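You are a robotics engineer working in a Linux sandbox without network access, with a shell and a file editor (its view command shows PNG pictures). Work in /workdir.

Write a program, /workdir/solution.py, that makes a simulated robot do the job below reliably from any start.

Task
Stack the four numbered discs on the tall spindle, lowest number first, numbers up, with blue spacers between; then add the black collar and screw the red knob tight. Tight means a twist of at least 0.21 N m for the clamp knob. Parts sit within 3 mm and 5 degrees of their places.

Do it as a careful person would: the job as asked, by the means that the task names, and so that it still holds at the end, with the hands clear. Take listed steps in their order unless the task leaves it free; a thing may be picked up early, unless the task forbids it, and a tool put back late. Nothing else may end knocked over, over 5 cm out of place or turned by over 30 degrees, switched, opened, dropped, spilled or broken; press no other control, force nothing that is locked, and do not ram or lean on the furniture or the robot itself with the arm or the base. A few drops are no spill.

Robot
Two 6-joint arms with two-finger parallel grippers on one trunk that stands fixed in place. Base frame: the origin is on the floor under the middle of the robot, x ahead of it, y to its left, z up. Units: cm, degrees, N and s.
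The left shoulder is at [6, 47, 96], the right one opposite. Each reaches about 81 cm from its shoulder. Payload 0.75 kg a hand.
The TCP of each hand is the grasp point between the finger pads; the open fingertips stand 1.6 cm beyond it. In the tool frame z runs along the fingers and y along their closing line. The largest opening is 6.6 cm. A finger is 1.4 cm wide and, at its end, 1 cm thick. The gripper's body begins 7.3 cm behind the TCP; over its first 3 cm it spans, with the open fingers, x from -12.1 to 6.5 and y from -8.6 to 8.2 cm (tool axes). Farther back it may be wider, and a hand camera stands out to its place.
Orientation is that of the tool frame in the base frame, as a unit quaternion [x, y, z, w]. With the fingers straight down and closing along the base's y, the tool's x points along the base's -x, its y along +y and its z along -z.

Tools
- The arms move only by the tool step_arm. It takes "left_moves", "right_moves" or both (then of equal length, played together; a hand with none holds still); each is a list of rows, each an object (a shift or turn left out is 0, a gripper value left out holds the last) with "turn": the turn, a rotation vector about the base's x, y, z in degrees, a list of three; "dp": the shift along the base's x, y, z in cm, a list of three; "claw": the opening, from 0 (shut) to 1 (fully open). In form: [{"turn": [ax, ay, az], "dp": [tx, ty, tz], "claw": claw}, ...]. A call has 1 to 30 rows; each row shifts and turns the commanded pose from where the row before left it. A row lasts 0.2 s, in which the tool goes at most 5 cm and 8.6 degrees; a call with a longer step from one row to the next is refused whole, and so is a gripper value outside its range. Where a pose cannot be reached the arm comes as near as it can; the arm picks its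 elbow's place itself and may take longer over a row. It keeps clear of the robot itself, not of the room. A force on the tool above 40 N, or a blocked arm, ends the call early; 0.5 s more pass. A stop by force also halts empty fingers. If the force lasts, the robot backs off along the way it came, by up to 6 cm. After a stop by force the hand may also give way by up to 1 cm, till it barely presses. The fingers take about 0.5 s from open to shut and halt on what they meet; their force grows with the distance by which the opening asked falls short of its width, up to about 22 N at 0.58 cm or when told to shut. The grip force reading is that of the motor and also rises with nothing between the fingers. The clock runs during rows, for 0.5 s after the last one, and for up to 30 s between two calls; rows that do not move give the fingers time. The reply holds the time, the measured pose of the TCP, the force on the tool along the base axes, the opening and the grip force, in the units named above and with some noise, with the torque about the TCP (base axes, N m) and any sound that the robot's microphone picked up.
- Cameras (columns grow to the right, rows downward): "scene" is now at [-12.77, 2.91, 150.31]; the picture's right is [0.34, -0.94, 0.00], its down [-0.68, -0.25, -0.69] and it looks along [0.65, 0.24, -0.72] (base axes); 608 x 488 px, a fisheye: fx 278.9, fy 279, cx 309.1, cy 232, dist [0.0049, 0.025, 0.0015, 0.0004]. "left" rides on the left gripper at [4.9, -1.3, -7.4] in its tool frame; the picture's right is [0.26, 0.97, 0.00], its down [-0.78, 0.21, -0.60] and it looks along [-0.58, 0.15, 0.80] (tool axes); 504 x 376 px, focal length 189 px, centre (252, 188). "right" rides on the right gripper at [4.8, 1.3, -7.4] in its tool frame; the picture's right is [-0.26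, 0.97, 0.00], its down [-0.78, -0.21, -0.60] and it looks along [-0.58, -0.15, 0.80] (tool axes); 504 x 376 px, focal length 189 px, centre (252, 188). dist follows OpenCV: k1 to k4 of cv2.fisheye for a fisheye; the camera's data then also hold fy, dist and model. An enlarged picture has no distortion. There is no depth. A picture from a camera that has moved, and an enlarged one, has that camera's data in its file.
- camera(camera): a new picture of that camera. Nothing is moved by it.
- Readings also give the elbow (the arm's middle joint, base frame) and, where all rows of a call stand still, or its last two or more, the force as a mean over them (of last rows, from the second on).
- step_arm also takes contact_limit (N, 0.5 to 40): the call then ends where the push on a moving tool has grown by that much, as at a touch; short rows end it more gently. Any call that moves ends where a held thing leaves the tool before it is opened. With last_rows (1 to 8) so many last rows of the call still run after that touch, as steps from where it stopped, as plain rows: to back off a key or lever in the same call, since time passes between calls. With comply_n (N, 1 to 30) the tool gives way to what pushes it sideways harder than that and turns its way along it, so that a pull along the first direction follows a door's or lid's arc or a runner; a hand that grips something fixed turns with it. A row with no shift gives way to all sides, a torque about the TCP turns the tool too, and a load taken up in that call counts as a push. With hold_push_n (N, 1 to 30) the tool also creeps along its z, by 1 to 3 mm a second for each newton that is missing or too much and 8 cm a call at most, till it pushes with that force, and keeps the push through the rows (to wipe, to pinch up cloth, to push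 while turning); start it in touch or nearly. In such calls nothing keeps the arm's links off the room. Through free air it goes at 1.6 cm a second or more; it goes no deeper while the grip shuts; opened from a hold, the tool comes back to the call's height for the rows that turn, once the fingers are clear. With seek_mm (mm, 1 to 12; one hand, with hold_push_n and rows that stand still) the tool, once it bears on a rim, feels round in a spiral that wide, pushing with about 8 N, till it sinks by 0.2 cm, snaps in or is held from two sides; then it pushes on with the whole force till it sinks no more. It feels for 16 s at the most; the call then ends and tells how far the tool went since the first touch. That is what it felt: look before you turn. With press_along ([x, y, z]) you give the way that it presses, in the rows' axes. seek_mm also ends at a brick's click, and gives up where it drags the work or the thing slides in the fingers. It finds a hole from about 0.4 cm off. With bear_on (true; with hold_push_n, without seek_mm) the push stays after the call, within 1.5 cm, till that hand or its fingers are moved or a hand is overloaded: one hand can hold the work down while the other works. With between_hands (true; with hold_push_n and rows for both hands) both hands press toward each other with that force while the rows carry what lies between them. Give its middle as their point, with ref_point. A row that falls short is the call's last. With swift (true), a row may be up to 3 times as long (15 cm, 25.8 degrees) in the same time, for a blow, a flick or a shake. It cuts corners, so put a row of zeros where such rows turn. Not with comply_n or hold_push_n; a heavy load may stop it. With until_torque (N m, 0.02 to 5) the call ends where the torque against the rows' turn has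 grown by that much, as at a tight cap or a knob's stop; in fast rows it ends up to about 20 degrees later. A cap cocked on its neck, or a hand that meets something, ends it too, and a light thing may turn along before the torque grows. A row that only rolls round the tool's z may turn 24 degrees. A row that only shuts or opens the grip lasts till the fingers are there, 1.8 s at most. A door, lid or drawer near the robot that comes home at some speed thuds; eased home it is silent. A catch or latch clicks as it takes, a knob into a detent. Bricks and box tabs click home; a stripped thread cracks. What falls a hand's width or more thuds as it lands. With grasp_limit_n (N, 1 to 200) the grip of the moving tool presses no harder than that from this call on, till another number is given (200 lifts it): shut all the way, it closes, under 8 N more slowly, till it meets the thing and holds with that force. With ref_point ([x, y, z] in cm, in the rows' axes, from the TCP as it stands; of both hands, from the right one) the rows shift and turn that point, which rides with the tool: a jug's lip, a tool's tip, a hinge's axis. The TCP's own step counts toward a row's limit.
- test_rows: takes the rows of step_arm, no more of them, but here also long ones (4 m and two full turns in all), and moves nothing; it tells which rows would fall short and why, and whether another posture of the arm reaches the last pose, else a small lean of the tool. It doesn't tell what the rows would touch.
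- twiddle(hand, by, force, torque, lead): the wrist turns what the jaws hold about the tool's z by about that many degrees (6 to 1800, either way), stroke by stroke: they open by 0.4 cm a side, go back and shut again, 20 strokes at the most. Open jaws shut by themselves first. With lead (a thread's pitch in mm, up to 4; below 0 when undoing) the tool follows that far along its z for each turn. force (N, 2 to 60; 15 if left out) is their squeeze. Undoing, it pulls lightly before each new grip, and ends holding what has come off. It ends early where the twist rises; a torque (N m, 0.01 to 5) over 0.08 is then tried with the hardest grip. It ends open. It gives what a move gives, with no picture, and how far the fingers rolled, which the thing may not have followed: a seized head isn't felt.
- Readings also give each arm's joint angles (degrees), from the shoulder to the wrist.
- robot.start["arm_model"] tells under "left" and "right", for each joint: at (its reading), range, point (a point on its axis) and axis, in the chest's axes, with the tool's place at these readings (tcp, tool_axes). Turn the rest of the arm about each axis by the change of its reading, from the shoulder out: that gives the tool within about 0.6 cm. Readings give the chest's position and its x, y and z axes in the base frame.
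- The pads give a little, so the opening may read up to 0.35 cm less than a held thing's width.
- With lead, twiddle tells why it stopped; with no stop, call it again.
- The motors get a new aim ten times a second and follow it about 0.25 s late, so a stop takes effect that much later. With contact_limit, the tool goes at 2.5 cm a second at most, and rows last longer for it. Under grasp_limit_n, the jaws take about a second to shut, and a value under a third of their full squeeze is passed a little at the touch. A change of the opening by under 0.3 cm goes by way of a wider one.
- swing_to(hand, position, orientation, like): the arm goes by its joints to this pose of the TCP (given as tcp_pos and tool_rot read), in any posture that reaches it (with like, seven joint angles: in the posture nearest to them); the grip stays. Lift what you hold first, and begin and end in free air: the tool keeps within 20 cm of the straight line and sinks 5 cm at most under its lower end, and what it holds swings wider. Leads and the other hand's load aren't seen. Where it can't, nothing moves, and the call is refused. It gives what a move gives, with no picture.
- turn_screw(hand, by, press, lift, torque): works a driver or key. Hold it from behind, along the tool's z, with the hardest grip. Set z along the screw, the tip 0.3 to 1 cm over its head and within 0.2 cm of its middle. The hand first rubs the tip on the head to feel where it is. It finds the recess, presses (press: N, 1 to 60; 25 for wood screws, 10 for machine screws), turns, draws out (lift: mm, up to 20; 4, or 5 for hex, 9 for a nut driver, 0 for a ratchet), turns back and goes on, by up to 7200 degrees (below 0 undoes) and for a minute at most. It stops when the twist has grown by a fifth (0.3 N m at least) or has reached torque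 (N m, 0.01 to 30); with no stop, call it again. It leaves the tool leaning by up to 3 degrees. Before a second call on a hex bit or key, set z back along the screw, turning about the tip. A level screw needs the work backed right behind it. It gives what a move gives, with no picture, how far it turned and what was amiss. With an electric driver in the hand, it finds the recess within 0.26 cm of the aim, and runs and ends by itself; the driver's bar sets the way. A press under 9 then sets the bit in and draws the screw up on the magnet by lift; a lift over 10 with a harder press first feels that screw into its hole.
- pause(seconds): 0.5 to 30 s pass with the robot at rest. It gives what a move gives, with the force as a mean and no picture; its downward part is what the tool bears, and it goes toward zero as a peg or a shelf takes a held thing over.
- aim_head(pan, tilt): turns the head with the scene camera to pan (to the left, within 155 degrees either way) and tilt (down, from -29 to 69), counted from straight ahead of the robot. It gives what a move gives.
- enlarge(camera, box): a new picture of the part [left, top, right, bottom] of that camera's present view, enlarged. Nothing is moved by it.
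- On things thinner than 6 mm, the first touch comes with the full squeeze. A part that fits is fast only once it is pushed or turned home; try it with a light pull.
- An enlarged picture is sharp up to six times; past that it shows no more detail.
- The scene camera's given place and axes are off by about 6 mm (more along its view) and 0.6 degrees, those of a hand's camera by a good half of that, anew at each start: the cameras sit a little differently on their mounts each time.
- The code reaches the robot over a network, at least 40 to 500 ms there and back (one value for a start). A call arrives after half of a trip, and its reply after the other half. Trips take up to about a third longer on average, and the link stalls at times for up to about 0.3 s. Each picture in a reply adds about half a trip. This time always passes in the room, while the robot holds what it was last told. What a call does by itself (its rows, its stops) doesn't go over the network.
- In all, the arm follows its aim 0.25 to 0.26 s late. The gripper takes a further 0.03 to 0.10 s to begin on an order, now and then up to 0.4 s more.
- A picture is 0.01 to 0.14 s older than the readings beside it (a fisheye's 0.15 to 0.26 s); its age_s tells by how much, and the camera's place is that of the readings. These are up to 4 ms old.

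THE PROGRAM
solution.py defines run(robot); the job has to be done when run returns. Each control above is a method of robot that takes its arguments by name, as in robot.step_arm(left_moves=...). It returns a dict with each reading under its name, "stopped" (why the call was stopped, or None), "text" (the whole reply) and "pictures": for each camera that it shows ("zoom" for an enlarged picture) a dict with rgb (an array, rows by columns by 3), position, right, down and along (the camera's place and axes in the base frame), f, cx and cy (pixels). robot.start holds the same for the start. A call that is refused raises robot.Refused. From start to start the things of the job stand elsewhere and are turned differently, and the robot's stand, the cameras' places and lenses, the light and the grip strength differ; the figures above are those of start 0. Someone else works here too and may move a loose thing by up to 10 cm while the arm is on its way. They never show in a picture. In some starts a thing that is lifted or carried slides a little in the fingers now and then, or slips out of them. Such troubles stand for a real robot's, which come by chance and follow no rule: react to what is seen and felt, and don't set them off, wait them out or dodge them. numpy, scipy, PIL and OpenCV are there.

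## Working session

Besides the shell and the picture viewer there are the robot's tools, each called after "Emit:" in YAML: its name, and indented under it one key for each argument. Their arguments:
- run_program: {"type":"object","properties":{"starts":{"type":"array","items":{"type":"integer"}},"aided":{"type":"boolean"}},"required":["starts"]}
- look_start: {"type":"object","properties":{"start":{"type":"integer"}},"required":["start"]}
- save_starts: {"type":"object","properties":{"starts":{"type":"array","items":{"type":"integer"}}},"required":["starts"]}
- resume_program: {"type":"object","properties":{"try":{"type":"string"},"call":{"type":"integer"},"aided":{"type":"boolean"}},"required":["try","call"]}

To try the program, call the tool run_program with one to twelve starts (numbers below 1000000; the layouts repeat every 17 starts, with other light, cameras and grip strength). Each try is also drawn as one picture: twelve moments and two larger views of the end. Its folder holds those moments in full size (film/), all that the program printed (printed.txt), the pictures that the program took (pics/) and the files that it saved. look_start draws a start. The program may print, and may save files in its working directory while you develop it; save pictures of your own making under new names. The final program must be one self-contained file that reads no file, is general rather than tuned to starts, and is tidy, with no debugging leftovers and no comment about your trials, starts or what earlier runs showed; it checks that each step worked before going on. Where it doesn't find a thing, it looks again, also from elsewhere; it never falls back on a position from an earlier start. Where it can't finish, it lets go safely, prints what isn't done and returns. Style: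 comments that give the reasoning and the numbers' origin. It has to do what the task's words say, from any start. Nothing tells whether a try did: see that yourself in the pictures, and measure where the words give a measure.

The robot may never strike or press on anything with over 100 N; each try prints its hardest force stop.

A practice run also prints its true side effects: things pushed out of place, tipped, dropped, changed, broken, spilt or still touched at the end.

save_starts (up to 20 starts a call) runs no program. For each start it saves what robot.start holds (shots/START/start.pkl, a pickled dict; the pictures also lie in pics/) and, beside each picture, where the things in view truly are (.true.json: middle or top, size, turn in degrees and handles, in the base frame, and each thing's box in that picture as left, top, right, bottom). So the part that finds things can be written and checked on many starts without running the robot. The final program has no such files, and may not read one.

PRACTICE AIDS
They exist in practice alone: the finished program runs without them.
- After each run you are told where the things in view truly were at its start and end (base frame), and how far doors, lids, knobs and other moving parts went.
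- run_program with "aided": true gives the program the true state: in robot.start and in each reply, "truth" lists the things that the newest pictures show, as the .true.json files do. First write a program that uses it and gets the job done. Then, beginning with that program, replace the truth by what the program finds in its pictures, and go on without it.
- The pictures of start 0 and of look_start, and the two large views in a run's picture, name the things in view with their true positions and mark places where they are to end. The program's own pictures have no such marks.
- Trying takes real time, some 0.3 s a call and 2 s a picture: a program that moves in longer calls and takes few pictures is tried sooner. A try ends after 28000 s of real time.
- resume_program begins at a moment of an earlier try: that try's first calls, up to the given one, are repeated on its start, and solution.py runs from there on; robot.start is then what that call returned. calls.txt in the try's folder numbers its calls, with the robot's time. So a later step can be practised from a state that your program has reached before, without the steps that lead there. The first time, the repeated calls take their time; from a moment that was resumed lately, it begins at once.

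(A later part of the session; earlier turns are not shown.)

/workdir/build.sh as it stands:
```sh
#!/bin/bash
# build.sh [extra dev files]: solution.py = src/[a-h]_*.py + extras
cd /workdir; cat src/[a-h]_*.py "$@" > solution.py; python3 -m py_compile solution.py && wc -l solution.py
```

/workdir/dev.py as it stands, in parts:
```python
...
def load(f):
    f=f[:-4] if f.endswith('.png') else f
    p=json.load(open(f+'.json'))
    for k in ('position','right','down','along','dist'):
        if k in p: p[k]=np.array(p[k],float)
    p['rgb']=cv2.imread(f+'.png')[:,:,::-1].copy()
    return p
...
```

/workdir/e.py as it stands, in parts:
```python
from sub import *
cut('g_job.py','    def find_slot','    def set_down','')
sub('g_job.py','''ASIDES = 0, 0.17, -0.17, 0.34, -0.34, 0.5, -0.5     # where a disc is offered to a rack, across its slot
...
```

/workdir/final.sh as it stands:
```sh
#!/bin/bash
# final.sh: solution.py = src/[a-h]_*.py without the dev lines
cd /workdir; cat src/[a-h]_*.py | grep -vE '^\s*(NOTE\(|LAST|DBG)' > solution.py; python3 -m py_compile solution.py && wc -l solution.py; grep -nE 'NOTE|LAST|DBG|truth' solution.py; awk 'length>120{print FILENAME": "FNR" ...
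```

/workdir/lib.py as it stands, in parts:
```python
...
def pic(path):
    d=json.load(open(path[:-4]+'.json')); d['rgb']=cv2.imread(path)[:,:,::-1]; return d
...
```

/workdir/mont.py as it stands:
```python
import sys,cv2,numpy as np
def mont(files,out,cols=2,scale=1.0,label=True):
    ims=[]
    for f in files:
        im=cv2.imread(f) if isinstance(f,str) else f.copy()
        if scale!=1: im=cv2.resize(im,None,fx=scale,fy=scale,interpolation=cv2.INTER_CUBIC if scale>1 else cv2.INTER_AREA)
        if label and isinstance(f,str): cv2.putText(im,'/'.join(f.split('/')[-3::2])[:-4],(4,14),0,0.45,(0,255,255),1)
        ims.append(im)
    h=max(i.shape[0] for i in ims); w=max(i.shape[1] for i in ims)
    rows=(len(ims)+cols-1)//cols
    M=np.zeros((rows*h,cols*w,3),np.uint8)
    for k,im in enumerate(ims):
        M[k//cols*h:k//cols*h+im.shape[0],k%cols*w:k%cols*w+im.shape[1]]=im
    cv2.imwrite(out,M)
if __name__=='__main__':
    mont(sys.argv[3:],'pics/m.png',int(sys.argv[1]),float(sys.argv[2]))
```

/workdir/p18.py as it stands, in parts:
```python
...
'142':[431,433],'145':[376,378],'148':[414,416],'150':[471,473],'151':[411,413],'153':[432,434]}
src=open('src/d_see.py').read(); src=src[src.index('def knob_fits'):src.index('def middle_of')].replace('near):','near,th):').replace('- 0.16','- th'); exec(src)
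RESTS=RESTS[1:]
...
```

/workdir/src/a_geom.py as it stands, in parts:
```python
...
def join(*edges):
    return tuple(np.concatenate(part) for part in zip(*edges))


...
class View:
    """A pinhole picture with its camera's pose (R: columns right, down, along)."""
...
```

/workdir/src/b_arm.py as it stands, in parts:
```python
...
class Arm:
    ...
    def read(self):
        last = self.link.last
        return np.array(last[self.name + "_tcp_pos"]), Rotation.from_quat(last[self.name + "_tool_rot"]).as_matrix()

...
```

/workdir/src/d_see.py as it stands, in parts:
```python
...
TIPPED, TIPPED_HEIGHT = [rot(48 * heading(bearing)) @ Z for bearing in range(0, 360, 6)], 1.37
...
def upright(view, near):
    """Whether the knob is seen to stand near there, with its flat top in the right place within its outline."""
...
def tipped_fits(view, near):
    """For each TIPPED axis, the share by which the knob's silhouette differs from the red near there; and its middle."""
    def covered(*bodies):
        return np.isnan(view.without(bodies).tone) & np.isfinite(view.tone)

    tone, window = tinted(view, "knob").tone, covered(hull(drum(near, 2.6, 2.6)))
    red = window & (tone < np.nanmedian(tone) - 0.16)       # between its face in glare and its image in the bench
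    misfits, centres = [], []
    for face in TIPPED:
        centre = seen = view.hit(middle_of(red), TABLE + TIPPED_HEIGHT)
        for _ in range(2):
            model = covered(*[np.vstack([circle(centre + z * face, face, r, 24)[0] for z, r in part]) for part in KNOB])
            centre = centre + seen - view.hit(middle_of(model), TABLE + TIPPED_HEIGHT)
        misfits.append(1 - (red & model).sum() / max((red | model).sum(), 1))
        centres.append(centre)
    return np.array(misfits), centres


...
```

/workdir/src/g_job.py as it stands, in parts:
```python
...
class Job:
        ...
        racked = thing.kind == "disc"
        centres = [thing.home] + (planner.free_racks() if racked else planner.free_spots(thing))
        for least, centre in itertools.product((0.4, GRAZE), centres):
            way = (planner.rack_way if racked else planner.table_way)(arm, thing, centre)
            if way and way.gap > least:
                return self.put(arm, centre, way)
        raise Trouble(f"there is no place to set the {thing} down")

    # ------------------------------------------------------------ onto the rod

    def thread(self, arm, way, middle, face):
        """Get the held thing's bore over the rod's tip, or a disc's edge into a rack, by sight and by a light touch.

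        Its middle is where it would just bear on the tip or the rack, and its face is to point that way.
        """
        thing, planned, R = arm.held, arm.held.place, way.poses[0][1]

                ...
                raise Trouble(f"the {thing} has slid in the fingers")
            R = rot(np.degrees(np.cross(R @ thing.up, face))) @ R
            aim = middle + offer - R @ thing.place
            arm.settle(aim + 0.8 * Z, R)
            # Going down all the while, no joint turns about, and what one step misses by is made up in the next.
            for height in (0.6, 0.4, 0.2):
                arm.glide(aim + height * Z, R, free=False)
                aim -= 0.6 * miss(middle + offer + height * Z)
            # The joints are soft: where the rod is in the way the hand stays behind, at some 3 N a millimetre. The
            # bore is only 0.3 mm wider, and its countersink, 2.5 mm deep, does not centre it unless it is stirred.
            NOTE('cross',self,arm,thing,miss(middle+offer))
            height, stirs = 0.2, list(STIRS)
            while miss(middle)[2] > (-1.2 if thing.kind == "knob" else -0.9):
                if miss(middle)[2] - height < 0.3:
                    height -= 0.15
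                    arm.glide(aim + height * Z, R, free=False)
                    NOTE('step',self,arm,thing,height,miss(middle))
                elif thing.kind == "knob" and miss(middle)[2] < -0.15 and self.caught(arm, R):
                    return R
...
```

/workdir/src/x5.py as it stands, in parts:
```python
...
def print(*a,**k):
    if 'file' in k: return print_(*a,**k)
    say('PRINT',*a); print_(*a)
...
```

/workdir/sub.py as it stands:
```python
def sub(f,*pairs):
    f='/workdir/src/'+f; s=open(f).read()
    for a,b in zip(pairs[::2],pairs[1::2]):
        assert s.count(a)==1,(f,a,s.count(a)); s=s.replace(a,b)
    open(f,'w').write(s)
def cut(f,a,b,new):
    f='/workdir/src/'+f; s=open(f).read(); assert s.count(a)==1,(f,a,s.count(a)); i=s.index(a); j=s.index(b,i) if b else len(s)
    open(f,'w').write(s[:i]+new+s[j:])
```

```bash
cd /workdir && cat > s3.py <<'E'
import sys,re,glob
for d in sorted(glob.glob('runs/'+sys.argv[1]+'_*')):
    print('==',d); cur=''
    for l in open(d+'/log.txt'):
        w=l.split()
        if len(w)<2: continue
        if w[1]=='TEST': print(cur); cur=' '.join(w[0:1]+w[3:])+' '
        elif w[1]=='cross': cur+='X'+l[l.index('['):].split()[-3].strip('[')+' '
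        elif w[1]=='step': cur+='s' if 'stir' in l else '.'
        elif w[1]=='settle': cur+=' settle'+w[3]+l[l.index('['):l.index(']')+1]
        elif w[1] in('RACKED','TROUBLE','STOPPED','GONE','Traceback'): cur+=' '+' '.join(w[1:])[:70]
    print(cur)
E
python3 s3.py 037
```

```text
== runs/037_start144

114/63 21 right 4.2 lean 30.0 X0.11 ....... RACKED disc 21 True STOPPED step_arm stopped in row 7 (left hand): the held thing left the TROUBLE the left arm stopped in row 7 (left hand): the held thing left
161/100 23 right 4.2 lean 5.0 X-0.11 ...s..... RACKED disc 23 True
199/130 24 left 4.2 lean 10.0  settle3[ 0.02 -0.02 -0.18]X0.17 ...ss..... RACKED disc 24 True
241/162 21 right 6.2 lean 30.0 X0.08 ........s. RACKED disc 21 True
281/195 22 left 6.2 lean 0.0 X0.02 ........ RACKED disc 22 True
315/224 23 right 6.2 lean 10.0  settle3[-0.03 -0.09 -0.12]X0.02 ....... RACKED disc 23 True
349/253 24 left 6.2 lean 10.0 X0.07 ..s..... RACKED disc 24 True
388/285 21 right 5.6 lean 30.0 X-0.06 ...s.... RACKED disc 21 True
428/317 22 right 5.6 lean 30.0 X-0.01 .... RACKED disc 22 True STOPPED step_arm stopped in row 7 (right hand): the held thing left th TROUBLE the right arm stopped in row 7 (right hand): the held thing le
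475/352 24 left 5.6 lean 10.0 X-0.08 ...ssssX0.14 s....... settle3[0.02 0.   0.18] RACKED disc 24 True
== runs/037_start145
 settle4[-0.06 -0.01 -0.23]
103/60 21 right 4.2 lean 30.0 X0.16 ...s.s..s.s.. RACKED disc 21 True
158/95 22 left 4.2 lean 0.0 X0.13 ....... RACKED disc 22 True
196/124 23 right 4.2 lean 10.0 X-0.03 ...ss...... RACKED disc 23 True
244/156 24 left 4.2 lean 5.0 X-0.09 ......... RACKED disc 24 True
283/186 21 right 6.2 lean 30.0  settle4[-0.06 -0.07 -0.13]X-0.06 ...... RACKED disc 21 True
322/215 22 left 6.2 lean 0.0 X0.06 ........ RACKED disc 22 True
361/245 23 right 6.2 lean 10.0  settle3[0.01 0.03 0.17]X0.14 ...s..... RACKED disc 23 True
406/278 24 left 6.2 lean 10.0 X-0.02 ......... RACKED disc 24 True
448/311 21 right 5.6 lean 30.0 X0.04 ...... RACKED disc 21 True
484/336 22 left 5.6 lean 0.0 X0.01 ........ RACKED disc 22 True
521/364 23 right 5.6 lean 10.0 X0.01 ........ RACKED disc 23 True
561/393 24 left 5.6 lean 10.0 X-0.02 ........ RACKED disc 24 True
== runs/037_start146
 settle3[-0.06  0.   -0.18]
98/59 21 left 4.2 lean 15.0 X-0.01 ...ssss...... RACKED disc 21 True
149/94 22 left 4.2 lean 0.0 X-0. ...s...... RACKED disc 22 True
190/126 23 right 4.2 lean 25.0 X0.19 .....s.. RACKED disc 23 True
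232/159 24 left 4.2 lean 0.0  settle4[-0.03  0.08 -0.18]X0.08 ........ RACKED disc 24 True
271/193 21 right 6.2 lean 50.0 X-0.05 ...s.... RACKED disc 21 True
308/220 22 left 6.2 lean 0.0 X-0.07 ......... RACKED disc 22 True
345/252 23 left 6.2 lean 0.0 X-0.02 ...... RACKED disc 23 True
378/278 24 left 6.2 lean 0.0  settle4[-0.07  0.02 -0.19]X0.07 ..s...... RACKED disc 24 True
423/314 21 left 5.6 lean 20.0 X-0.17 ...ssss..... RACKED disc 21 True settle3[ 0.09 -0.11  0.07]
475/351 22 left 5.6 lean 0.0 X0.08 ........ RACKED disc 22 True
514/381 23 left 5.6 lean 0.0 X-0.04 ......... RACKED disc 23 True
550/413 24 left 5.6 lean 0.0 X-0.1 ....... RACKED disc 24 True
== runs/037_start147

102/58 21 right 4.2 lean 10.0 X0.03 .s....... RACKED disc 21 True
146/89 22 right 4.2 lean 20.0 X0.08 ......... RACKED disc 22 True settle3[0.01 0.04 0.16]
190/124 23 right 4.2 lean 0.0 X-0.12 ......... RACKED disc 23 True
231/156 24 left 4.2 lean 5.0  settle4[ 0.13 -0.08  0.23]X-0.09 ...... RACKED disc 24 True
271/186 21 right 6.2 lean 10.0 X0.02 ....ssss.. RACKED disc 21 True settle4[-0.08 -0.07 -0.2 ]
328/222 22 right 6.2 lean 20.0 X0.06 .....s... RACKED disc 22 True
373/256 23 right 6.2 lean 0.0 X0.05 ........ RACKED disc 23 True
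415/286 24 left 6.2 lean 5.0  settle3[ 0.13  0.08 -0.1 ]X0.03 ....sss.... settle3[-0.02 -0.1  -0.14] RACKED disc 24 True
469/323 21 right 5.6 lean 10.0  settle4[-0.01  0.   -0.24]X-0.04 ....s.... RACKED disc 21 True
518/360 22 right 5.6 lean 20.0 X0.03 ..s..s.. RACKED disc 22 True
564/391 23 right 5.6 lean 0.0 X-0.06 .....s.... RACKED disc 23 True
610/424 24 right 5.6 lean 30.0  settle4[ 0.01 -0.04  0.22]X-0.06 .s..s..... settle3[ 0.01  0.04 -0.19] RACKED disc 24 True
```

```bash
cd /workdir && cat > p21.py <<'E'
exec(open('lib.py').read())
K=pickle.load(open('knobpics.pkl','rb'))
tipped={'127':[72,74,121,123,168,170,224,226,277,279,330,332],'131':[74,76,124,126,176,178,234,236,289,291,343,345],'132':[73,75,120,122,170,172,225,227,281,283,329,331],
'142':[431,433],'145':[376,378],'148':[414,416],'150':[471,473],'151':[411,413],'153':[432,434]}
g=np.random.default_rng(0); res=collections.Counter()
for s,h in zip(K,K[1:]):
    if s['scene'] and not h['scene'] and h['call']==s['call']+2:
        S,H=View(pic(s['file'])),View(pic(h['file'])); off=np.r_[g.normal(size=2)*.3,0]
        a=upright(S,s['C']+off); m,c=tipped_fits(H,h['C']+off); k=(m+tipped_fits(S,s['C']+off)[0]).argmin(); b=upright(H,c[k])
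        res['tipped' if s['call'] in tipped.get(s['run'][-3:],[]) else 'upright','scene says up',bool(a),'hand says up',bool(b),'fit',bool(m[k]<.2)]+=1
for k,v in res.items(): print(k,v)
E
python3 p21.py; cat t2.py | head -40; (time python3 t2.py > t2b.out 2>&1 &) ; sleep 1
```

```text
('tipped', 'scene says up', False, 'hand says up', False, 'fit', True) 24
('upright', 'scene says up', True, 'hand says up', True, 'fit', True) 16
('upright', 'scene says up', False, 'hand says up', True, 'fit', True) 11
exec(open('lib.py').read())
def NOTE(*a): pass
def pl(p): return p and f'{p.arm.name[0]}{p.lean} m{p.merit:.1f} g{p.way.gap:.1f}'
for n in (map(int,sys.argv[1:]) if sys.argv[1:] else range(17)):
    job=Job(Fake(pickle.load(open(f'/workdir/shots/{n}/start.pkl','rb')))); room=job.room; P=job.planner; S,T=truth(n); room.foot=S; t0=time.time()
    for a in(room.left,room.right): setq(a,np.array([0.0,-50,120,0,100,0]))
    discs=[Thing('disc',S+RACKS[i],0) for i in(2,1,0,3)]
    room.loose=discs+[Thing(k,c) for k,c in T if k!='disc']; out=[]
    def shift(th,least=-np.inf):
        r=P.relay(th,least); out.append(f'SHIFT {th} {(th.centre-S)[:2].round()}->'+(f'{(r[0]-S)[:2].round()} {pl(r[1])}' if r else 'NONE'))
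        if r: th.centre=r[0]
        return r
    def add(th):
        room.loose.remove(th); th.centre=np.r_[S[:2],room.top()+HEIGHT[th.kind]/2]; th.axis=2; room.stack.append(th)
    def part(kind):
        th=min([t for t in room.loose if t.kind==kind],key=lambda t:np.linalg.norm(t.centre-S)); p=P.direct(th,th.centre)
        if (not p or p.merit<FAIR): r=shift(th,p.merit+.3 if p else -np.inf); p=P.direct(th,th.centre,ALL_LEANS) if r or not p else p
        if p: suppose(th,p.lean); r=P.rod_way(p.arm,th)
        out.append(f'{kind[:2]} '+(f'{pl(p)} e{r.q[2]:.0f}' if p else 'NONE!!')); add(th)
    for d in discs:
        for th in [t for t in room.loose if t.kind!='disc']:
            if P.hemmed_in(th): shift(th)
        w=P.rack_way(room.right,d,d.centre); o=None if w and w.gap>2 else P.rack_way(room.left,d,d.centre)
        arm,w=(room.left,o) if o and (not w or o.gap>w.gap+.7) else (room.right,w)
        p,R=w.poses[1]; d.place,d.up=(d.centre-p)@R,-X@R; s=f'D{arm.name[0]} {w.gap:.1f} e{w.q[2]:.0f}'
        if arm is room.left:
            of=P.offer_way(d); setq(arm,of.q); tk=P.take_way(HANDOVER,-X,d); p,R=tk.poses[1]; d.place,d.up=(HANDOVER-p)@R,-X@R; setq(arm,np.array([0.0,-50,120,0,100,0]))
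        r=P.rod_way(room.right,d); s+=f' r{r.gap:.1f}@{np.degrees(np.arctan2(*r.poses[0][1][1::-1,2])):.0f}'; out.append(s); add(d)
        part('collar' if d is discs[-1] else 'spacer')
    part('knob'); k=room.stack[-1]; k.centre[2]=95.7; arm,st,w=P.stroke(k); out.append(f'stroke {arm.name[0]} {6*len(st)-6} lean{np.degrees(np.arccos(-w.poses[0][1][2,2])):.0f} e{min(q[2] for q in st):.0f}')
    print(n,'|'.join(out),'%.0fs'%(time.time()-t0),flush=True)
```

```bash
cd /workdir && while pgrep -f t2.py >/dev/null; do sleep 5; done; cut -c1-420 t2b.out
```

```text
0 Dl 3.7 e57 r2.2@73|sp r30 m0.5 g1.6 e68|Dl 5.6 e96 r2.2@73|sp r30 m1.0 g2.9 e68|Dl 4.0 e73 r2.4@113|sp r30 m1.0 g4.0 e68|Dl 5.6 e64 r2.4@113|SHIFT collar [16. 15.]->[ 3. 33.] l15 m0.8 g2.1|co l30 m0.8 g2.0 e63|kn r30 m1.0 g4.6 e67|stroke r 114 lean30 e48 34s
1 Dr 5.6 e54 r2.0@93|sp r30 m0.7 g1.7 e70|Dr 3.7 e61 r1.9@93|sp r0 m1.8 g3.9 e96|Dr 5.6 e76 r2.2@93|sp r0 m1.8 g6.9 e96|Dr 4.9 e55 r2.4@113|co r0 m2.0 g4.1 e96|kn r0 m1.8 g3.3 e96|stroke r 180 lean0 e101 12s
2 SHIFT spacer [-4. -7.]->[ -0. -30.] r0 m1.8 g2.0|Dr 5.0 e60 r2.2@123|sp r15 m0.6 g3.2 e57|Dl 5.6 e99 r2.2@123|sp r0 m1.7 g4.1 e75|Dr 5.0 e57 r2.4@123|sp r0 m1.7 g4.0 e75|Dr 2.6 e53 r2.4@123|SHIFT collar [ 4. 14.]->[ 3. 33.] l0 m0.9 g1.5|co l30 m0.4 g2.1 e49|kn r0 m1.7 g10.2 e75|stroke r 180 lean0 e81 58s
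3 SHIFT knob [-5.  3.]->[ -0. -27.] r30 m0.3 g1.2|Dr 3.2 e52 r2.2@103|sp r30 m0.6 g2.3 e57|Dl 5.6 e69 r2.2@103|sp r0 m1.7 g4.0 e65|Dr 3.9 e59 r2.4@103|sp r0 m1.7 g3.7 e65|Dl 5.2 e59 r2.4@113|co r0 m1.9 g4.2 e65|kn r0 m1.7 g12.9 e65|stroke r 180 lean0 e71 19s
4 SHIFT collar [7. 3.]->[ -0. -30.] r0 m0.7 g0.9|Dr 4.0 e59 r0.9@123|sp r15 m0.6 g2.0 e56|Dl 5.6 e61 r0.9@123|sp r0 m1.8 g2.9 e75|Dr 5.6 e60 r1.9@73|sp r0 m1.8 g4.0 e75|Dr 2.5 e51 r2.4@113|co r0 m2.0 g10.8 e75|kn r15 m1.5 g3.7 e56|stroke r 180 lean0 e81 22s
5 Dr 1.8 e46 r2.3@93|sp r30 m0.5 g1.6 e61|Dl 5.6 e60 r2.2@103|sp r15 m1.3 g3.5 e56|Dr 2.2 e58 r2.4@103|sp r15 m1.3 g4.7 e56|Dl 4.6 e58 r2.4@113|co r15 m1.5 g4.2 e56|kn r15 m1.3 g8.7 e56|stroke r 180 lean0 e55 12s
6 Dr 1.8 e50 r2.2@113|sp r30 m0.5 g2.4 e62|Dl 5.6 e80 r2.2@113|sp r15 m1.3 g4.6 e58|Dr 2.2 e58 r2.4@113|sp r15 m1.3 g6.6 e58|Dl 5.4 e59 r2.4@113|SHIFT collar [ 2. 11.]->[-8.  6.] l30 m-0.7 g0.6|co r30 m0.4 g1.3 e91|kn r15 m1.3 g6.0 e57|stroke r 180 lean0 e58 32s
7 Dr 5.3 e60 r2.2@123|sp r15 m0.7 g2.0 e72|Dr 2.6 e50 r2.2@123|sp r0 m1.8 g4.2 e87|Dr 5.6 e59 r2.4@123|sp r0 m1.8 g5.4 e87|Dr 4.3 e60 r2.4@123|SHIFT collar [ 1. 21.]->[ 3. 21.] l0 m1.1 g1.6|co r15 m0.5 g1.8 e71|kn r30 m0.5 g1.3 e56|stroke r 180 lean0 e92 29s
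8 Dr 5.0 e58 r2.2@113|sp r15 m0.6 g2.6 e59|Dl 5.6 e80 r2.2@113|sp r0 m1.7 g5.7 e77|Dr 5.6 e56 r2.4@113|sp r0 m1.7 g5.2 e77|Dr 2.6 e54 r2.4@113|co r30 m1.3 g2.9 e67|kn r15 m1.5 g3.7 e59|stroke r 180 lean0 e83 11s
9 SHIFT knob [10.  4.]->[  3. -30.] r15 m1.5 g2.3|Dr 5.0 e58 r2.2@113|sp r15 m0.6 g3.2 e59|Dl 5.6 e80 r2.2@113|sp r0 m1.7 g4.4 e77|Dr 5.6 e56 r2.4@113|sp r0 m1.7 g4.1 e77|Dr 2.6 e54 r2.4@113|co r0 m1.9 g2.4 e77|kn r0 m1.7 g10.2 e77|stroke r 180 lean0 e83 14s
10 Dl 4.8 e57 r1.8@103|sp r30 m0.5 g2.8 e58|Dl 5.6 e99 r1.8@103|sp r15 m1.3 g4.0 e59|Dr 2.2 e53 r2.4@73|sp r15 m1.3 g5.8 e59|Dl 5.6 e72 r2.4@123|co r30 m1.2 g3.6 e90|SHIFT knob [ 3. 11.]->[ 3. 18.] l15 m-0.0 g0.9|kn l30 m0.3 g1.6 e58|stroke r 180 lean0 e56 66s
11 SHIFT knob [-8. -0.]->[ -0. -30.] r0 m1.6 g1.9|Dr 5.6 e54 r2.2@123|sp r30 m0.7 g2.1 e70|Dr 3.7 e61 r2.2@123|sp r0 m1.8 g4.2 e96|Dr 5.6 e76 r2.4@113|sp r0 m1.8 g4.3 e96|Dr 4.9 e55 r2.4@113|co r0 m2.0 g7.6 e96|kn r0 m1.8 g9.4 e96|stroke r 180 lean0 e101 12s
12 Dr 5.6 e54 r2.2@103|sp r30 m0.7 g2.1 e70|Dr 3.7 e61 r2.2@103|sp r0 m1.8 g4.3 e96|Dr 5.6 e76 r2.4@103|sp r0 m1.8 g5.9 e96|Dr 4.9 e55 r2.4@113|co r0 m2.0 g4.6 e96|kn r0 m1.8 g11.6 e96|stroke r 180 lean0 e101 9s
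13 Dr 0.6 e41 r2.1@103|sp r30 m0.5 g1.9 e78|Dl 5.6 e67 r2.1@103|sp r15 m1.3 g4.3 e57|Dl 5.3 e56 r2.4@93|sp r15 m1.3 g4.3 e57|Dl 4.9 e57 r2.4@113|co r30 m1.2 g3.5 e81|kn r15 m1.3 g7.9 e57|stroke r 138 lean15 e46 15s
14 SHIFT knob [ 8. -1.]->[ -0. -33.] r0 m1.8 g2.2|Dr 3.2 e58 r2.2@133|sp r30 m0.5 g2.0 e58|Dl 5.6 e107 r2.2@133|sp r0 m1.7 g4.2 e61|Dr 3.0 e55 r2.4@133|sp r0 m1.7 g3.3 e61|Dl 5.6 e85 r2.4@133|co r0 m1.9 g4.3 e61|kn r0 m1.7 g9.6 e61|stroke r 180 lean0 e67 15s
15 Dr 3.2 e57 r2.2@123|sp r30 m0.6 g2.7 e56|Dl 5.6 e90 r2.2@123|sp r0 m1.7 g4.2 e65|Dr 3.9 e54 r2.4@123|sp r0 m1.7 g8.9 e65|Dl 5.6 e61 r2.4@123|co r30 m1.3 g2.8 e56|SHIFT knob [ 5. 12.]->[ 3. 18.] l30 m-1.8 g0.2|kn r30 m0.4 g1.6 e56|stroke r 180 lean0 e71 67s
16 Dr 5.0 e58 r2.2@113|sp r15 m0.6 g2.6 e59|Dl 5.6 e80 r2.2@113|sp r0 m1.7 g5.9 e77|Dr 5.6 e56 r2.4@113|sp r0 m1.7 g6.5 e77|Dr 2.6 e54 r2.4@113|co r15 m1.4 g2.2 e58|kn r0 m1.7 g10.4 e77|stroke r 180 lean0 e83 10s
```

```bash
cd /workdir && ./build.sh src/x0.py src/x5.py
```

```text
1855 solution.py
```

Emit:
run_program:
  starts: [168,159,163,167,162,165,170,166,156,157,155,160]
  aided: true

```text
start 168: the program ran to its end; ended at 856 s after 508 calls; force stops 0; side effects: none; picture: runs/038_start168/film.png
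truly, at the start (base frame, cm): numbered disc middle [46.8, 3.3, 85.8], turned -90.0 degrees; spacer middle [33.5, -19.5, 80.9], turned -90.0 degrees; numbered disc middle [34.8, 16.8, 85.8], turned -90.0 degrees; spacer middle [33.5, -25.7, 80.9], turned -90.0 degrees; numbered disc middle [34.8, 3.3, 85.8], turned -90.0 degrees; spacer middle [31.4, -41.4, 80.9], turned -88.0 degrees; numbered disc middle [46.8, 16.8, 85.8], turned -90.0 degrees; clamp collar middle [57.4, -9.3, 80.6], turned -77.0 degrees; clamp knob middle [43.0, 1.0, 81.0], turned 62.0 degrees
truly, at the end (base frame, cm): numbered disc middle [37.8, -10.6, 85.8], turned -91.0 degrees; numbered disc middle [37.8, -10.5, 88.2], turned -38.0 degrees; spacer middle [37.7, -10.5, 89.4], turned -81.0 degrees; numbered disc middle [37.8, -10.5, 90.6], turned -124.0 degrees; spacer middle [37.8, -10.5, 91.8], turned -48.0 degrees; numbered disc middle [37.8, -10.5, 93.0], turned -40.0 degrees; clamp collar middle [37.8, -10.5, 93.9], turned -68.0 degrees; clamp knob middle [37.8, -10.5, 95.5], turned 33.0 degrees
truly, parts that move: enter key slides from 0 (shut) to 1 (open) mm: -0 at the start, -0 to -0 on the way, -0 at the end; laptop lid turns from 0 (shut) to 130 (open) degrees: 106 at the start, 106 to 106 on the way, 106 at the end
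The discs are stacked and the knob is tight.

start 159: the program ran to its end; ended at 933 s after 554 calls; force stops 0; side effects: none; picture: runs/038_start159/film.png
truly, at the start (base frame, cm): numbered disc middle [51.8, 3.3, 85.8], turned -90.0 degrees; spacer middle [38.5, -19.5, 80.9], turned -90.0 degrees; numbered disc middle [39.8, 16.8, 85.8], turned -90.0 degrees; spacer middle [38.5, -25.7, 80.9], turned -90.0 degrees; numbered disc middle [39.8, 3.3, 85.8], turned -90.0 degrees; spacer middle [37.4, -38.3, 80.9], turned -126.0 degrees; numbered disc middle [51.8, 16.8, 85.8], turned -90.0 degrees; clamp knob middle [56.1, -37.6, 81.0], turned -119.0 degrees
truly, at the end (base frame, cm): numbered disc middle [42.9, -10.6, 85.8], turned -90.0 degrees; spacer middle [42.8, -10.5, 87.0], turned -101.0 degrees; numbered disc middle [42.8, -10.5, 88.2], turned -40.0 degrees; spacer middle [42.8, -10.5, 89.4], turned -111.0 degrees; numbered disc middle [42.9, -10.5, 90.6], turned -123.0 degrees; spacer middle [42.8, -10.5, 91.8], turned -69.0 degrees; numbered disc middle [42.8, -10.5, 93.0], turned -59.0 degrees; clamp collar middle [42.8, -10.5, 93.9], turned 26.0 degrees; clamp knob middle [42.8, -10.5, 95.5], turned -148.0 degrees
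truly, parts that move: enter key slides from 0 (shut) to 1 (open) mm: -0 at the start, -0 to -0 on the way, -0 at the end; green button slides from 0 (shut) to 4 (open) mm: -0 at the start, -0 to -0 on the way, -0 at the end; red button slides from 0 (shut) to 4 (open) mm: -0 at the start, -0 to -0 on the way, -0 at the end
the spacer is no longer where it was seen; trying again
The discs are stacked and the knob is tight.

start 163: the program ran to its end; ended at 1064 s after 524 calls; force stops 0; side effects: none; picture: runs/038_start163/film.png
truly, at the start (base frame, cm): numbered disc middle [46.8, 8.3, 85.8], turned -90.0 degrees; spacer middle [33.5, -14.5, 80.9], turned -90.0 degrees; numbered disc middle [34.8, 21.8, 85.8], turned -90.0 degrees; spacer middle [36.0, -22.5, 80.9], turned 60.0 degrees; numbered disc middle [34.8, 8.3, 85.8], turned -90.0 degrees; spacer middle [44.7, -35.4, 80.9], turned 133.0 degrees; numbered disc middle [46.8, 21.8, 85.8], turned -90.0 degrees; clamp collar middle [43.3, -14.5, 80.6], turned 94.0 degrees; clamp knob middle [41.0, 5.1, 81.0], turned -23.0 degrees
truly, at the end (base frame, cm): numbered disc middle [37.8, -5.5, 85.8], turned -89.0 degrees; spacer middle [37.8, -5.5, 87.0], turned -111.0 degrees; numbered disc middle [37.8, -5.5, 88.2], turned -50.0 degrees; spacer middle [37.8, -5.5, 89.4], turned -21.0 degrees; numbered disc middle [37.8, -5.6, 90.6], turned -153.0 degrees; spacer middle [37.8, -5.5, 91.8], turned -64.0 degrees; numbered disc middle [37.7, -5.6, 93.0], turned -51.0 degrees; clamp collar middle [37.8, -5.5, 93.9], turned 81.0 degrees; clamp knob middle [37.8, -5.5, 95.5], turned 100.0 degrees
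truly, parts that move: enter key slides from 0 (shut) to 1 (open) mm: -0 at the start, -0 to -0 on the way, -0 at the end
The discs are stacked and the knob is tight.

start 167: the program ran to its end; ended at 825 s after 519 calls; force stops 0; side effects: none; picture: runs/038_start167/film.png
truly, at the start (base frame, cm): numbered disc middle [41.8, 8.3, 85.8], turned -90.0 degrees; spacer middle [28.7, -15.6, 80.9], turned -92.0 degrees; numbered disc middle [29.8, 21.8, 85.8], turned -90.0 degrees; spacer middle [28.5, -20.7, 80.9], turned -90.0 degrees; numbered disc middle [29.8, 8.3, 85.8], turned -90.0 degrees; spacer middle [28.4, -34.1, 80.9], turned 133.0 degrees; numbered disc middle [41.8, 21.8, 85.8], turned -90.0 degrees; clamp collar middle [36.1, -30.7, 80.6], turned 117.0 degrees; clamp knob middle [40.7, -6.8, 81.0], turned 32.0 degrees
truly, at the end (base frame, cm): numbered disc middle [32.8, -5.5, 85.8], turned -88.0 degrees; numbered disc middle [32.8, -5.5, 88.2], turned -32.0 degrees; spacer middle [32.8, -5.5, 89.4], turned -81.0 degrees; numbered disc middle [32.8, -5.5, 90.6], turned -109.0 degrees; spacer middle [32.8, -5.5, 91.8], turned 163.0 degrees; numbered disc middle [32.9, -5.5, 93.0], turned -40.0 degrees; clamp collar middle [32.8, -5.5, 93.9], turned 146.0 degrees; clamp knob middle [32.8, -5.5, 95.5], turned -61.0 degrees
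truly, parts that move: green button slides from 0 (shut) to 4 (open) mm: -0 at the start, -0 to -0 on the way, -0 at the end; enter key slides from 0 (shut) to 1 (open) mm: -0 at the start, -0 to -0 on the way, -0 at the end
The discs are stacked and the knob is tight.

start 162: the program ran to its end; ended at 941 s after 498 calls; force stops 0; side effects: none; picture: runs/038_start162/film.png
truly, at the start (base frame, cm): numbered disc middle [46.8, -1.7, 85.8], turned -90.0 degrees; spacer middle [35.3, -25.9, 80.9], turned -115.0 degrees; numbered disc middle [34.8, 11.8, 85.8], turned -90.0 degrees; spacer middle [35.8, -31.7, 80.9], turned -98.0 degrees; numbered disc middle [34.8, -1.7, 85.8], turned -90.0 degrees; spacer middle [33.6, -43.2, 80.9], turned -118.0 degrees; numbered disc middle [46.8, 11.8, 85.8], turned -90.0 degrees; clamp collar middle [51.0, -19.6, 80.6], turned 173.0 degrees; clamp knob middle [48.3, -11.7, 81.0], turned 18.0 degrees
truly, at the end (base frame, cm): numbered disc middle [37.8, -15.6, 85.8], turned -109.0 degrees; spacer middle [37.8, -15.5, 87.0], turned -95.0 degrees; numbered disc middle [37.8, -15.6, 88.2], turned -26.0 degrees; spacer middle [37.8, -15.5, 89.4], turned -79.0 degrees; numbered disc middle [37.9, -15.5, 90.6], turned -129.0 degrees; spacer middle [37.8, -15.5, 91.8], turned -79.0 degrees; numbered disc middle [37.9, -15.5, 93.0], turned -80.0 degrees; clamp collar middle [37.9, -15.5, 93.9], turned -179.0 degrees; clamp knob middle [37.8, -15.5, 95.5], turned 52.0 degrees
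truly, parts that move: enter key slides from 0 (shut) to 1 (open) mm: -0 at the start, -0 to -0 on the way, -0 at the end
The discs are stacked and the knob is tight.

start 165: the program ran to its end; ended at 735 s after 468 calls; force stops 0; side effects: none; picture: runs/038_start165/film.png
truly, at the start (base frame, cm): numbered disc middle [41.8, -6.7, 85.8], turned -90.0 degrees; spacer middle [28.5, -29.5, 80.9], turned -90.0 degrees; numbered disc middle [29.8, 6.8, 85.8], turned -90.0 degrees; spacer middle [28.5, -35.7, 80.9], turned -90.0 degrees; numbered disc middle [29.8, -6.7, 85.8], turned -90.0 degrees; spacer middle [26.7, -43.5, 80.9], turned -91.0 degrees; numbered disc middle [41.8, 6.8, 85.8], turned -90.0 degrees; clamp collar middle [44.9, -36.5, 80.6], turned -24.0 degrees; clamp knob middle [36.5, -46.0, 81.0], turned -125.0 degrees
truly, at the end (base frame, cm): numbered disc middle [32.8, -20.6, 85.8], turned -167.0 degrees; numbered disc middle [32.8, -20.6, 88.2], turned -149.0 degrees; spacer middle [32.8, -20.5, 89.4], turned -43.0 degrees; numbered disc middle [32.8, -20.5, 90.6], turned -168.0 degrees; spacer middle [32.8, -20.5, 91.8], turned -51.0 degrees; numbered disc middle [32.8, -20.6, 93.0], turned -105.0 degrees; clamp collar middle [32.8, -20.5, 93.9], turned 5.0 degrees; clamp knob middle [32.8, -20.5, 95.5], turned -130.0 degrees
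truly, parts that move: enter key slides from 0 (shut) to 1 (open) mm: -0 at the start, -0 to -0 on the way, -0 at the end
the spacer is no longer where it was seen; trying again
The discs are stacked and the knob is tight.

start 170: the program ran to its end; ended at 1118 s after 597 calls; force stops 0; side effects: none; picture: runs/038_start170/film.png
truly, at the start (base frame, cm): numbered disc middle [51.8, 13.3, 85.8], turned -90.0 degrees; spacer middle [49.9, -6.2, 80.9], turned -114.0 degrees; numbered disc middle [39.8, 26.8, 85.8], turned -90.0 degrees; spacer middle [50.5, -12.6, 80.9], turned 120.0 degrees; numbered disc middle [39.8, 13.3, 85.8], turned -90.0 degrees; spacer middle [40.4, -24.7, 80.9], turned 47.0 degrees; numbered disc middle [51.8, 26.8, 85.8], turned -90.0 degrees; clamp knob middle [50.2, -23.0, 81.0], turned 146.0 degrees
truly, at the end (base frame, cm): numbered disc middle [42.8, -0.5, 85.8], turned -90.0 degrees; spacer middle [42.8, -0.6, 87.0], turned -125.0 degrees; numbered disc middle [42.8, -0.6, 88.2], turned -71.0 degrees; spacer middle [42.8, -0.6, 89.4], turned 99.0 degrees; numbered disc middle [42.8, -0.5, 90.6], turned -61.0 degrees; spacer middle [42.8, -0.6, 91.8], turned 9.0 degrees; numbered disc middle [42.8, -0.6, 93.0], turned -68.0 degrees; clamp collar middle [42.7, -0.5, 93.9], turned -138.0 degrees; clamp knob middle [42.8, -0.5, 95.5], turned 64.0 degrees
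truly, parts that move: enter key slides from 0 (shut) to 1 (open) mm: -0 at the start, -0 to -0 on the way, -0 at the end
The discs are stacked and the knob is tight.

start 166: the program ran to its end; ended at 962 s after 578 calls; force stops 0; side effects: none; picture: runs/038_start166/film.png
truly, at the start (base frame, cm): numbered disc middle [56.8, 3.3, 85.8], turned -90.0 degrees; spacer middle [43.5, -19.5, 80.9], turned -90.0 degrees; numbered disc middle [44.8, 16.8, 85.8], turned -90.0 degrees; spacer middle [43.5, -25.7, 80.9], turned -90.0 degrees; numbered disc middle [44.8, 3.3, 85.8], turned -90.0 degrees; spacer middle [45.4, -33.8, 80.9], turned 146.0 degrees; numbered disc middle [56.8, 16.8, 85.8], turned -90.0 degrees; clamp collar middle [53.7, -19.1, 80.6], turned -74.0 degrees; clamp knob middle [52.6, -35.6, 81.0], turned -35.0 degrees
truly, at the end (base frame, cm): numbered disc middle [47.8, -10.5, 85.8], turned -90.0 degrees; spacer middle [47.8, -10.5, 87.0], turned -117.0 degrees; numbered disc middle [47.8, -10.6, 88.2], turned -58.0 degrees; spacer middle [47.8, -10.5, 89.4], turned -151.0 degrees; numbered disc middle [47.8, -10.6, 90.6], turned -97.0 degrees; spacer middle [47.8, -10.5, 91.8], turned 35.0 degrees; numbered disc middle [47.8, -10.6, 93.0], turned -104.0 degrees; clamp collar middle [47.8, -10.6, 93.9], turned -82.0 degrees; clamp knob middle [47.8, -10.5, 95.5], turned 47.0 degrees
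truly, parts that move: enter key slides from 0 (shut) to 1 (open) mm: -0 at the start, -0 to -0 on the way, -0 at the end; green button slides from 0 (shut) to 4 (open) mm: -0 at the start, -0 to -0 on the way, -0 at the end; red button slides from 0 (shut) to 4 (open) mm: -0 at the start, -0 to -0 on the way, -0 at the end
the left arm stopped in row 7 (left hand): the held thing left the tool; the commanded pose is now the measured one; trying again
The discs are stacked and the knob is tight.

start 156: the program ran to its end; ended at 805 s after 512 calls; force stops 0; side effects: none; picture: runs/038_start156/film.png
truly, at the start (base frame, cm): numbered disc middle [51.8, -1.7, 85.8], turned -90.0 degrees; spacer middle [38.5, -24.5, 80.9], turned -90.0 degrees; numbered disc middle [39.8, 11.8, 85.8], turned -90.0 degrees; spacer middle [37.4, -34.6, 80.9], turned -178.0 degrees; numbered disc middle [39.8, -1.7, 85.8], turned -90.0 degrees; spacer middle [37.3, -45.3, 80.9], turned -31.0 degrees; numbered disc middle [51.8, 11.8, 85.8], turned -90.0 degrees; clamp collar middle [53.4, -29.3, 80.6], turned 59.0 degrees; clamp knob middle [37.7, -12.7, 81.0], turned 172.0 degrees
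truly, at the end (base frame, cm): numbered disc middle [42.8, -15.6, 85.8], turned -133.0 degrees; spacer middle [42.8, -15.5, 87.0], turned -110.0 degrees; numbered disc middle [42.8, -15.6, 88.2], turned -60.0 degrees; spacer middle [42.8, -15.5, 89.4], turned -158.0 degrees; numbered disc middle [42.8, -15.5, 90.6], turned -154.0 degrees; spacer middle [42.8, -15.5, 91.8], turned 7.0 degrees; numbered disc middle [42.9, -15.5, 93.0], turned -83.0 degrees; clamp collar middle [42.8, -15.5, 93.9], turned 78.0 degrees; clamp knob middle [42.8, -15.5, 95.5], turned -10.0 degrees
truly, parts that move: enter key slides from 0 (shut) to 1 (open) mm: -0 at the start, -0 to -0 on the way, -0 at the end
The discs are stacked and the knob is tight.

start 157: the program ran to its end; ended at 843 s after 493 calls; force stops 0; side effects: none; picture: runs/038_start157/film.png
truly, at the start (base frame, cm): numbered disc middle [51.8, -6.7, 85.8], turned -90.0 degrees; spacer middle [38.6, -31.0, 80.9], turned -90.0 degrees; numbered disc middle [39.8, 6.8, 85.8], turned -90.0 degrees; spacer middle [38.5, -35.7, 80.9], turned -90.0 degrees; numbered disc middle [39.8, -6.7, 85.8], turned -90.0 degrees; spacer middle [38.5, -41.9, 80.9], turned -90.0 degrees; numbered disc middle [51.8, 6.8, 85.8], turned -90.0 degrees; clamp collar middle [49.6, -18.0, 80.6], turned 120.0 degrees; clamp knob middle [45.3, -33.1, 81.0], turned 26.0 degrees
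truly, at the end (base frame, cm): numbered disc middle [42.8, -20.5, 85.8], turned -136.0 degrees; spacer middle [42.8, -20.5, 87.0], turned -70.0 degrees; numbered disc middle [42.8, -20.5, 88.2], turned -45.0 degrees; spacer middle [42.8, -20.5, 89.4], turned -70.0 degrees; numbered disc middle [42.8, -20.6, 90.6], turned 161.0 degrees; spacer middle [42.8, -20.5, 91.8], turned -61.0 degrees; numbered disc middle [42.8, -20.6, 93.0], turned -89.0 degrees; clamp collar middle [42.8, -20.5, 93.9], turned 111.0 degrees; clamp knob middle [42.8, -20.5, 95.5], turned -14.0 degrees
truly, parts that move: enter key slides from 0 (shut) to 1 (open) mm: -0 at the start, -0 to -0 on the way, -0 at the end
The discs are stacked and the knob is tight.

start 155: the program ran to its end; ended at 1052 s after 522 calls; force stops 0; side effects: none; picture: runs/038_start155/film.png
truly, at the start (base frame, cm): numbered disc middle [41.8, 3.3, 85.8], turned -90.0 degrees; spacer middle [28.7, -17.3, 80.9], turned 99.0 degrees; numbered disc middle [29.8, 16.8, 85.8], turned -90.0 degrees; spacer middle [28.5, -25.7, 80.9], turned -90.0 degrees; numbered disc middle [29.8, 3.3, 85.8], turned -90.0 degrees; spacer middle [28.5, -31.9, 80.9], turned -90.0 degrees; numbered disc middle [41.8, 16.8, 85.8], turned -90.0 degrees; clamp collar middle [36.7, 3.2, 80.6], turned 45.0 degrees; clamp knob middle [34.0, -34.4, 81.0], turned 152.0 degrees
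truly, at the end (base frame, cm): numbered disc middle [32.8, -10.5, 85.8], turned -91.0 degrees; spacer middle [32.8, -10.5, 91.8], turned 108.0 degrees; numbered disc middle [32.8, -10.6, 88.2], turned -30.0 degrees; spacer middle [32.8, -10.5, 87.0], turned -90.0 degrees; numbered disc middle [32.8, -10.5, 90.6], turned -119.0 degrees; spacer middle [32.8, -10.5, 89.4], turned -70.0 degrees; numbered disc middle [32.8, -10.5, 93.0], turned -69.0 degrees; clamp collar middle [32.8, -10.5, 93.9], turned 173.0 degrees; clamp knob middle [32.8, -10.5, 95.5], turned 121.0 degrees
truly, parts that move: green button slides from 0 (shut) to 4 (open) mm: -0 at the start, -0 to -0 on the way, -0 at the end; red button slides from 0 (shut) to 4 (open) mm: -0 at the start, -0 to -0 on the way, -0 at the end; enter key slides from 0 (shut) to 1 (open) mm: -0 at the start, -0 to -0 on the way, -0 at the end
The discs are stacked and the knob is tight.

start 160: the program ran to its end; ended at 897 s after 522 calls; force stops 0; side effects: none; picture: runs/038_start160/film.png
truly, at the start (base frame, cm): numbered disc middle [41.8, -1.7, 85.8], turned -90.0 degrees; spacer middle [28.5, -24.5, 80.9], turned -90.0 degrees; numbered disc middle [29.8, 11.8, 85.8], turned -90.0 degrees; spacer middle [26.9, -29.2, 80.9], turned -95.0 degrees; numbered disc middle [29.8, -1.7, 85.8], turned -90.0 degrees; spacer middle [27.1, -38.5, 80.9], turned -12.0 degrees; numbered disc middle [41.8, 11.8, 85.8], turned -90.0 degrees; clamp collar middle [34.2, 5.1, 80.6], turned 22.0 degrees; clamp knob middle [40.4, -19.1, 81.0], turned -17.0 degrees
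truly, at the end (base frame, cm): numbered disc middle [32.8, -15.5, 85.8], turned -124.0 degrees; numbered disc middle [32.8, -15.5, 88.2], turned -115.0 degrees; spacer middle [32.8, -15.5, 87.0], turned -66.0 degrees; numbered disc middle [32.9, -15.5, 90.6], turned -139.0 degrees; spacer middle [32.8, -15.5, 89.4], turned 18.0 degrees; numbered disc middle [32.8, -15.5, 93.0], turned -89.0 degrees; clamp collar middle [32.8, -15.5, 93.9], turned 12.0 degrees; clamp knob middle [32.8, -15.5, 95.5], turned -36.0 degrees
The discs are stacked and the knob is tight.
```

```bash
cd /workdir && python3 - <<'E'
from sub import *
sub('d_see.py','''"""For each TIPPED axis, the share by which the knob's silhouette differs from the red near there; and its middle."""''','''"""For each TIPPED axis, the share by which the knob's silhouette misses the red near there; and its middle."""''')
sub('g_job.py','''            # The joints are soft: where the rod is in the way the hand stays behind, at some 3 N a millimetre. The
            # bore is only 0.3 mm wider, and its countersink, 2.5 mm deep, does not centre it unless it is stirred.
''','''            # The joints are soft: where something is in the way the hand stays behind, at some 3 N a millimetre. A bore
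            # has 0.3 mm of play and a rack 1.5 mm; even the countersink, 2.5 mm deep, centres only if it is stirred.
''',"    # ------------------------------------------------------------ onto the rod","    # ------------------------------------------------------------ fitting by feel")
E
./final.sh; python3 -m pyflakes solution.py 2>/dev/null; cp solution.py final_v3.py; diff final_v2.py final_v3.py | grep '^>' | cut -c1-130
```

```text
1750 solution.py
> RACK_TOP, RACK_FLOOR = 2.8, 0.5                    # heights of a rack's walls and of the slot between them
>                 for place in self.foot + RACKS * [1, 1, 0] for half, height in ((1.9, 0.4), (1.25, RACK_TOP))]
> # The knob's hub and head as rings (height from its middle, radius); the last one is its flat top. From these follow the
> # axes that it can have, and the height of its middle, when it lies tipped onto the edges of hub and head.
> KNOB = [(-1.05, 0.9), (-0.27, 0.9)], [(-0.27, 1.6), (0.62, 1.6), (1.05, 1.18)]
> TIPPED, TIPPED_HEIGHT = [rot(48 * heading(bearing)) @ Z for bearing in range(0, 360, 6)], 1.37
> def upright(view, near):
>     """Whether the knob is seen to stand near there, with its flat top in the right place within its outline."""
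>     view, (height, radius) = tinted(view, "knob"), KNOB[-1][-1]
>     centres = around(view.hit(view.project(near), TABLE + height), np.eye(3, 2), 1, 0.05)
>     points, tangents = circle(height * Z, Z, radius, 30)
>     rise = view.contrast(centres[:, None] + points, tangents, max(0.07 * view.scale(near), 1.5))
>     top = np.abs(np.clip(rise / 0.06, -1, 1).mean(1))       # a faint edge; the light decides which side is the paler
>     return (top + rate(view, "knob", centres, Z)).max() > 1.4       # of 2; a tipped knob gets 1.25 at the most
> 
> 
> def tipped_fits(view, near):
>     """For each TIPPED axis, the share by which the knob's silhouette misses the red near there; and its middle."""
>     for face in TIPPED:
>         centre = seen = view.hit(middle_of(red), TABLE + TIPPED_HEIGHT)
>             centre = centre + seen - view.hit(middle_of(model), TABLE + TIPPED_HEIGHT)
>         scene = self.uncovered(self.eyes.scene(near))
>         if upright(scene, thing.centre):
>                 close = self.uncovered(self.eyes.hand(arm, near))
>                 misfits, centres = tipped_fits(close, thing.centre)
>                 # A silhouette suits the knob's mirror image as well; the two views together tell them apart.
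>                 k = (misfits + tipped_fits(scene, thing.centre)[0]).argmin()
>                 if misfits[k] < 0.2 and not upright(close, centres[k]):     # the right axis misses by 0.1 at the most
>                     thing.face, thing.centre = TIPPED[k], centres[k]
>             R = self.thread(arm, way, centre + (RACK_TOP - RACK_FLOOR) * Z, -X)
>             self.enter(arm, way)
>     # ------------------------------------------------------------ fitting by feel
>     def thread(self, arm, way, middle, face):
>         """Get the held thing's bore over the rod's tip, or a disc's edge into a rack, by sight and by a light touch.
> 
>         Its middle is where it would just bear on the tip or the rack, and its face is to point that way.
>         """
>             R = rot(np.degrees(np.cross(R @ thing.up, face))) @ R
>             # The joints are soft: where something is in the way the hand stays behind, at some 3 N a millimetre. A bore
>             # has 0.3 mm of play and a rack 1.5 mm; even the countersink, 2.5 mm deep, centres only if it is stirred.
>         raise Trouble(f"the {thing} does not slip into place")
>         R = self.thread(arm, way, room.foot + (ROD_TOP + HEIGHT[thing.kind] / 2) * Z, Z)
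```

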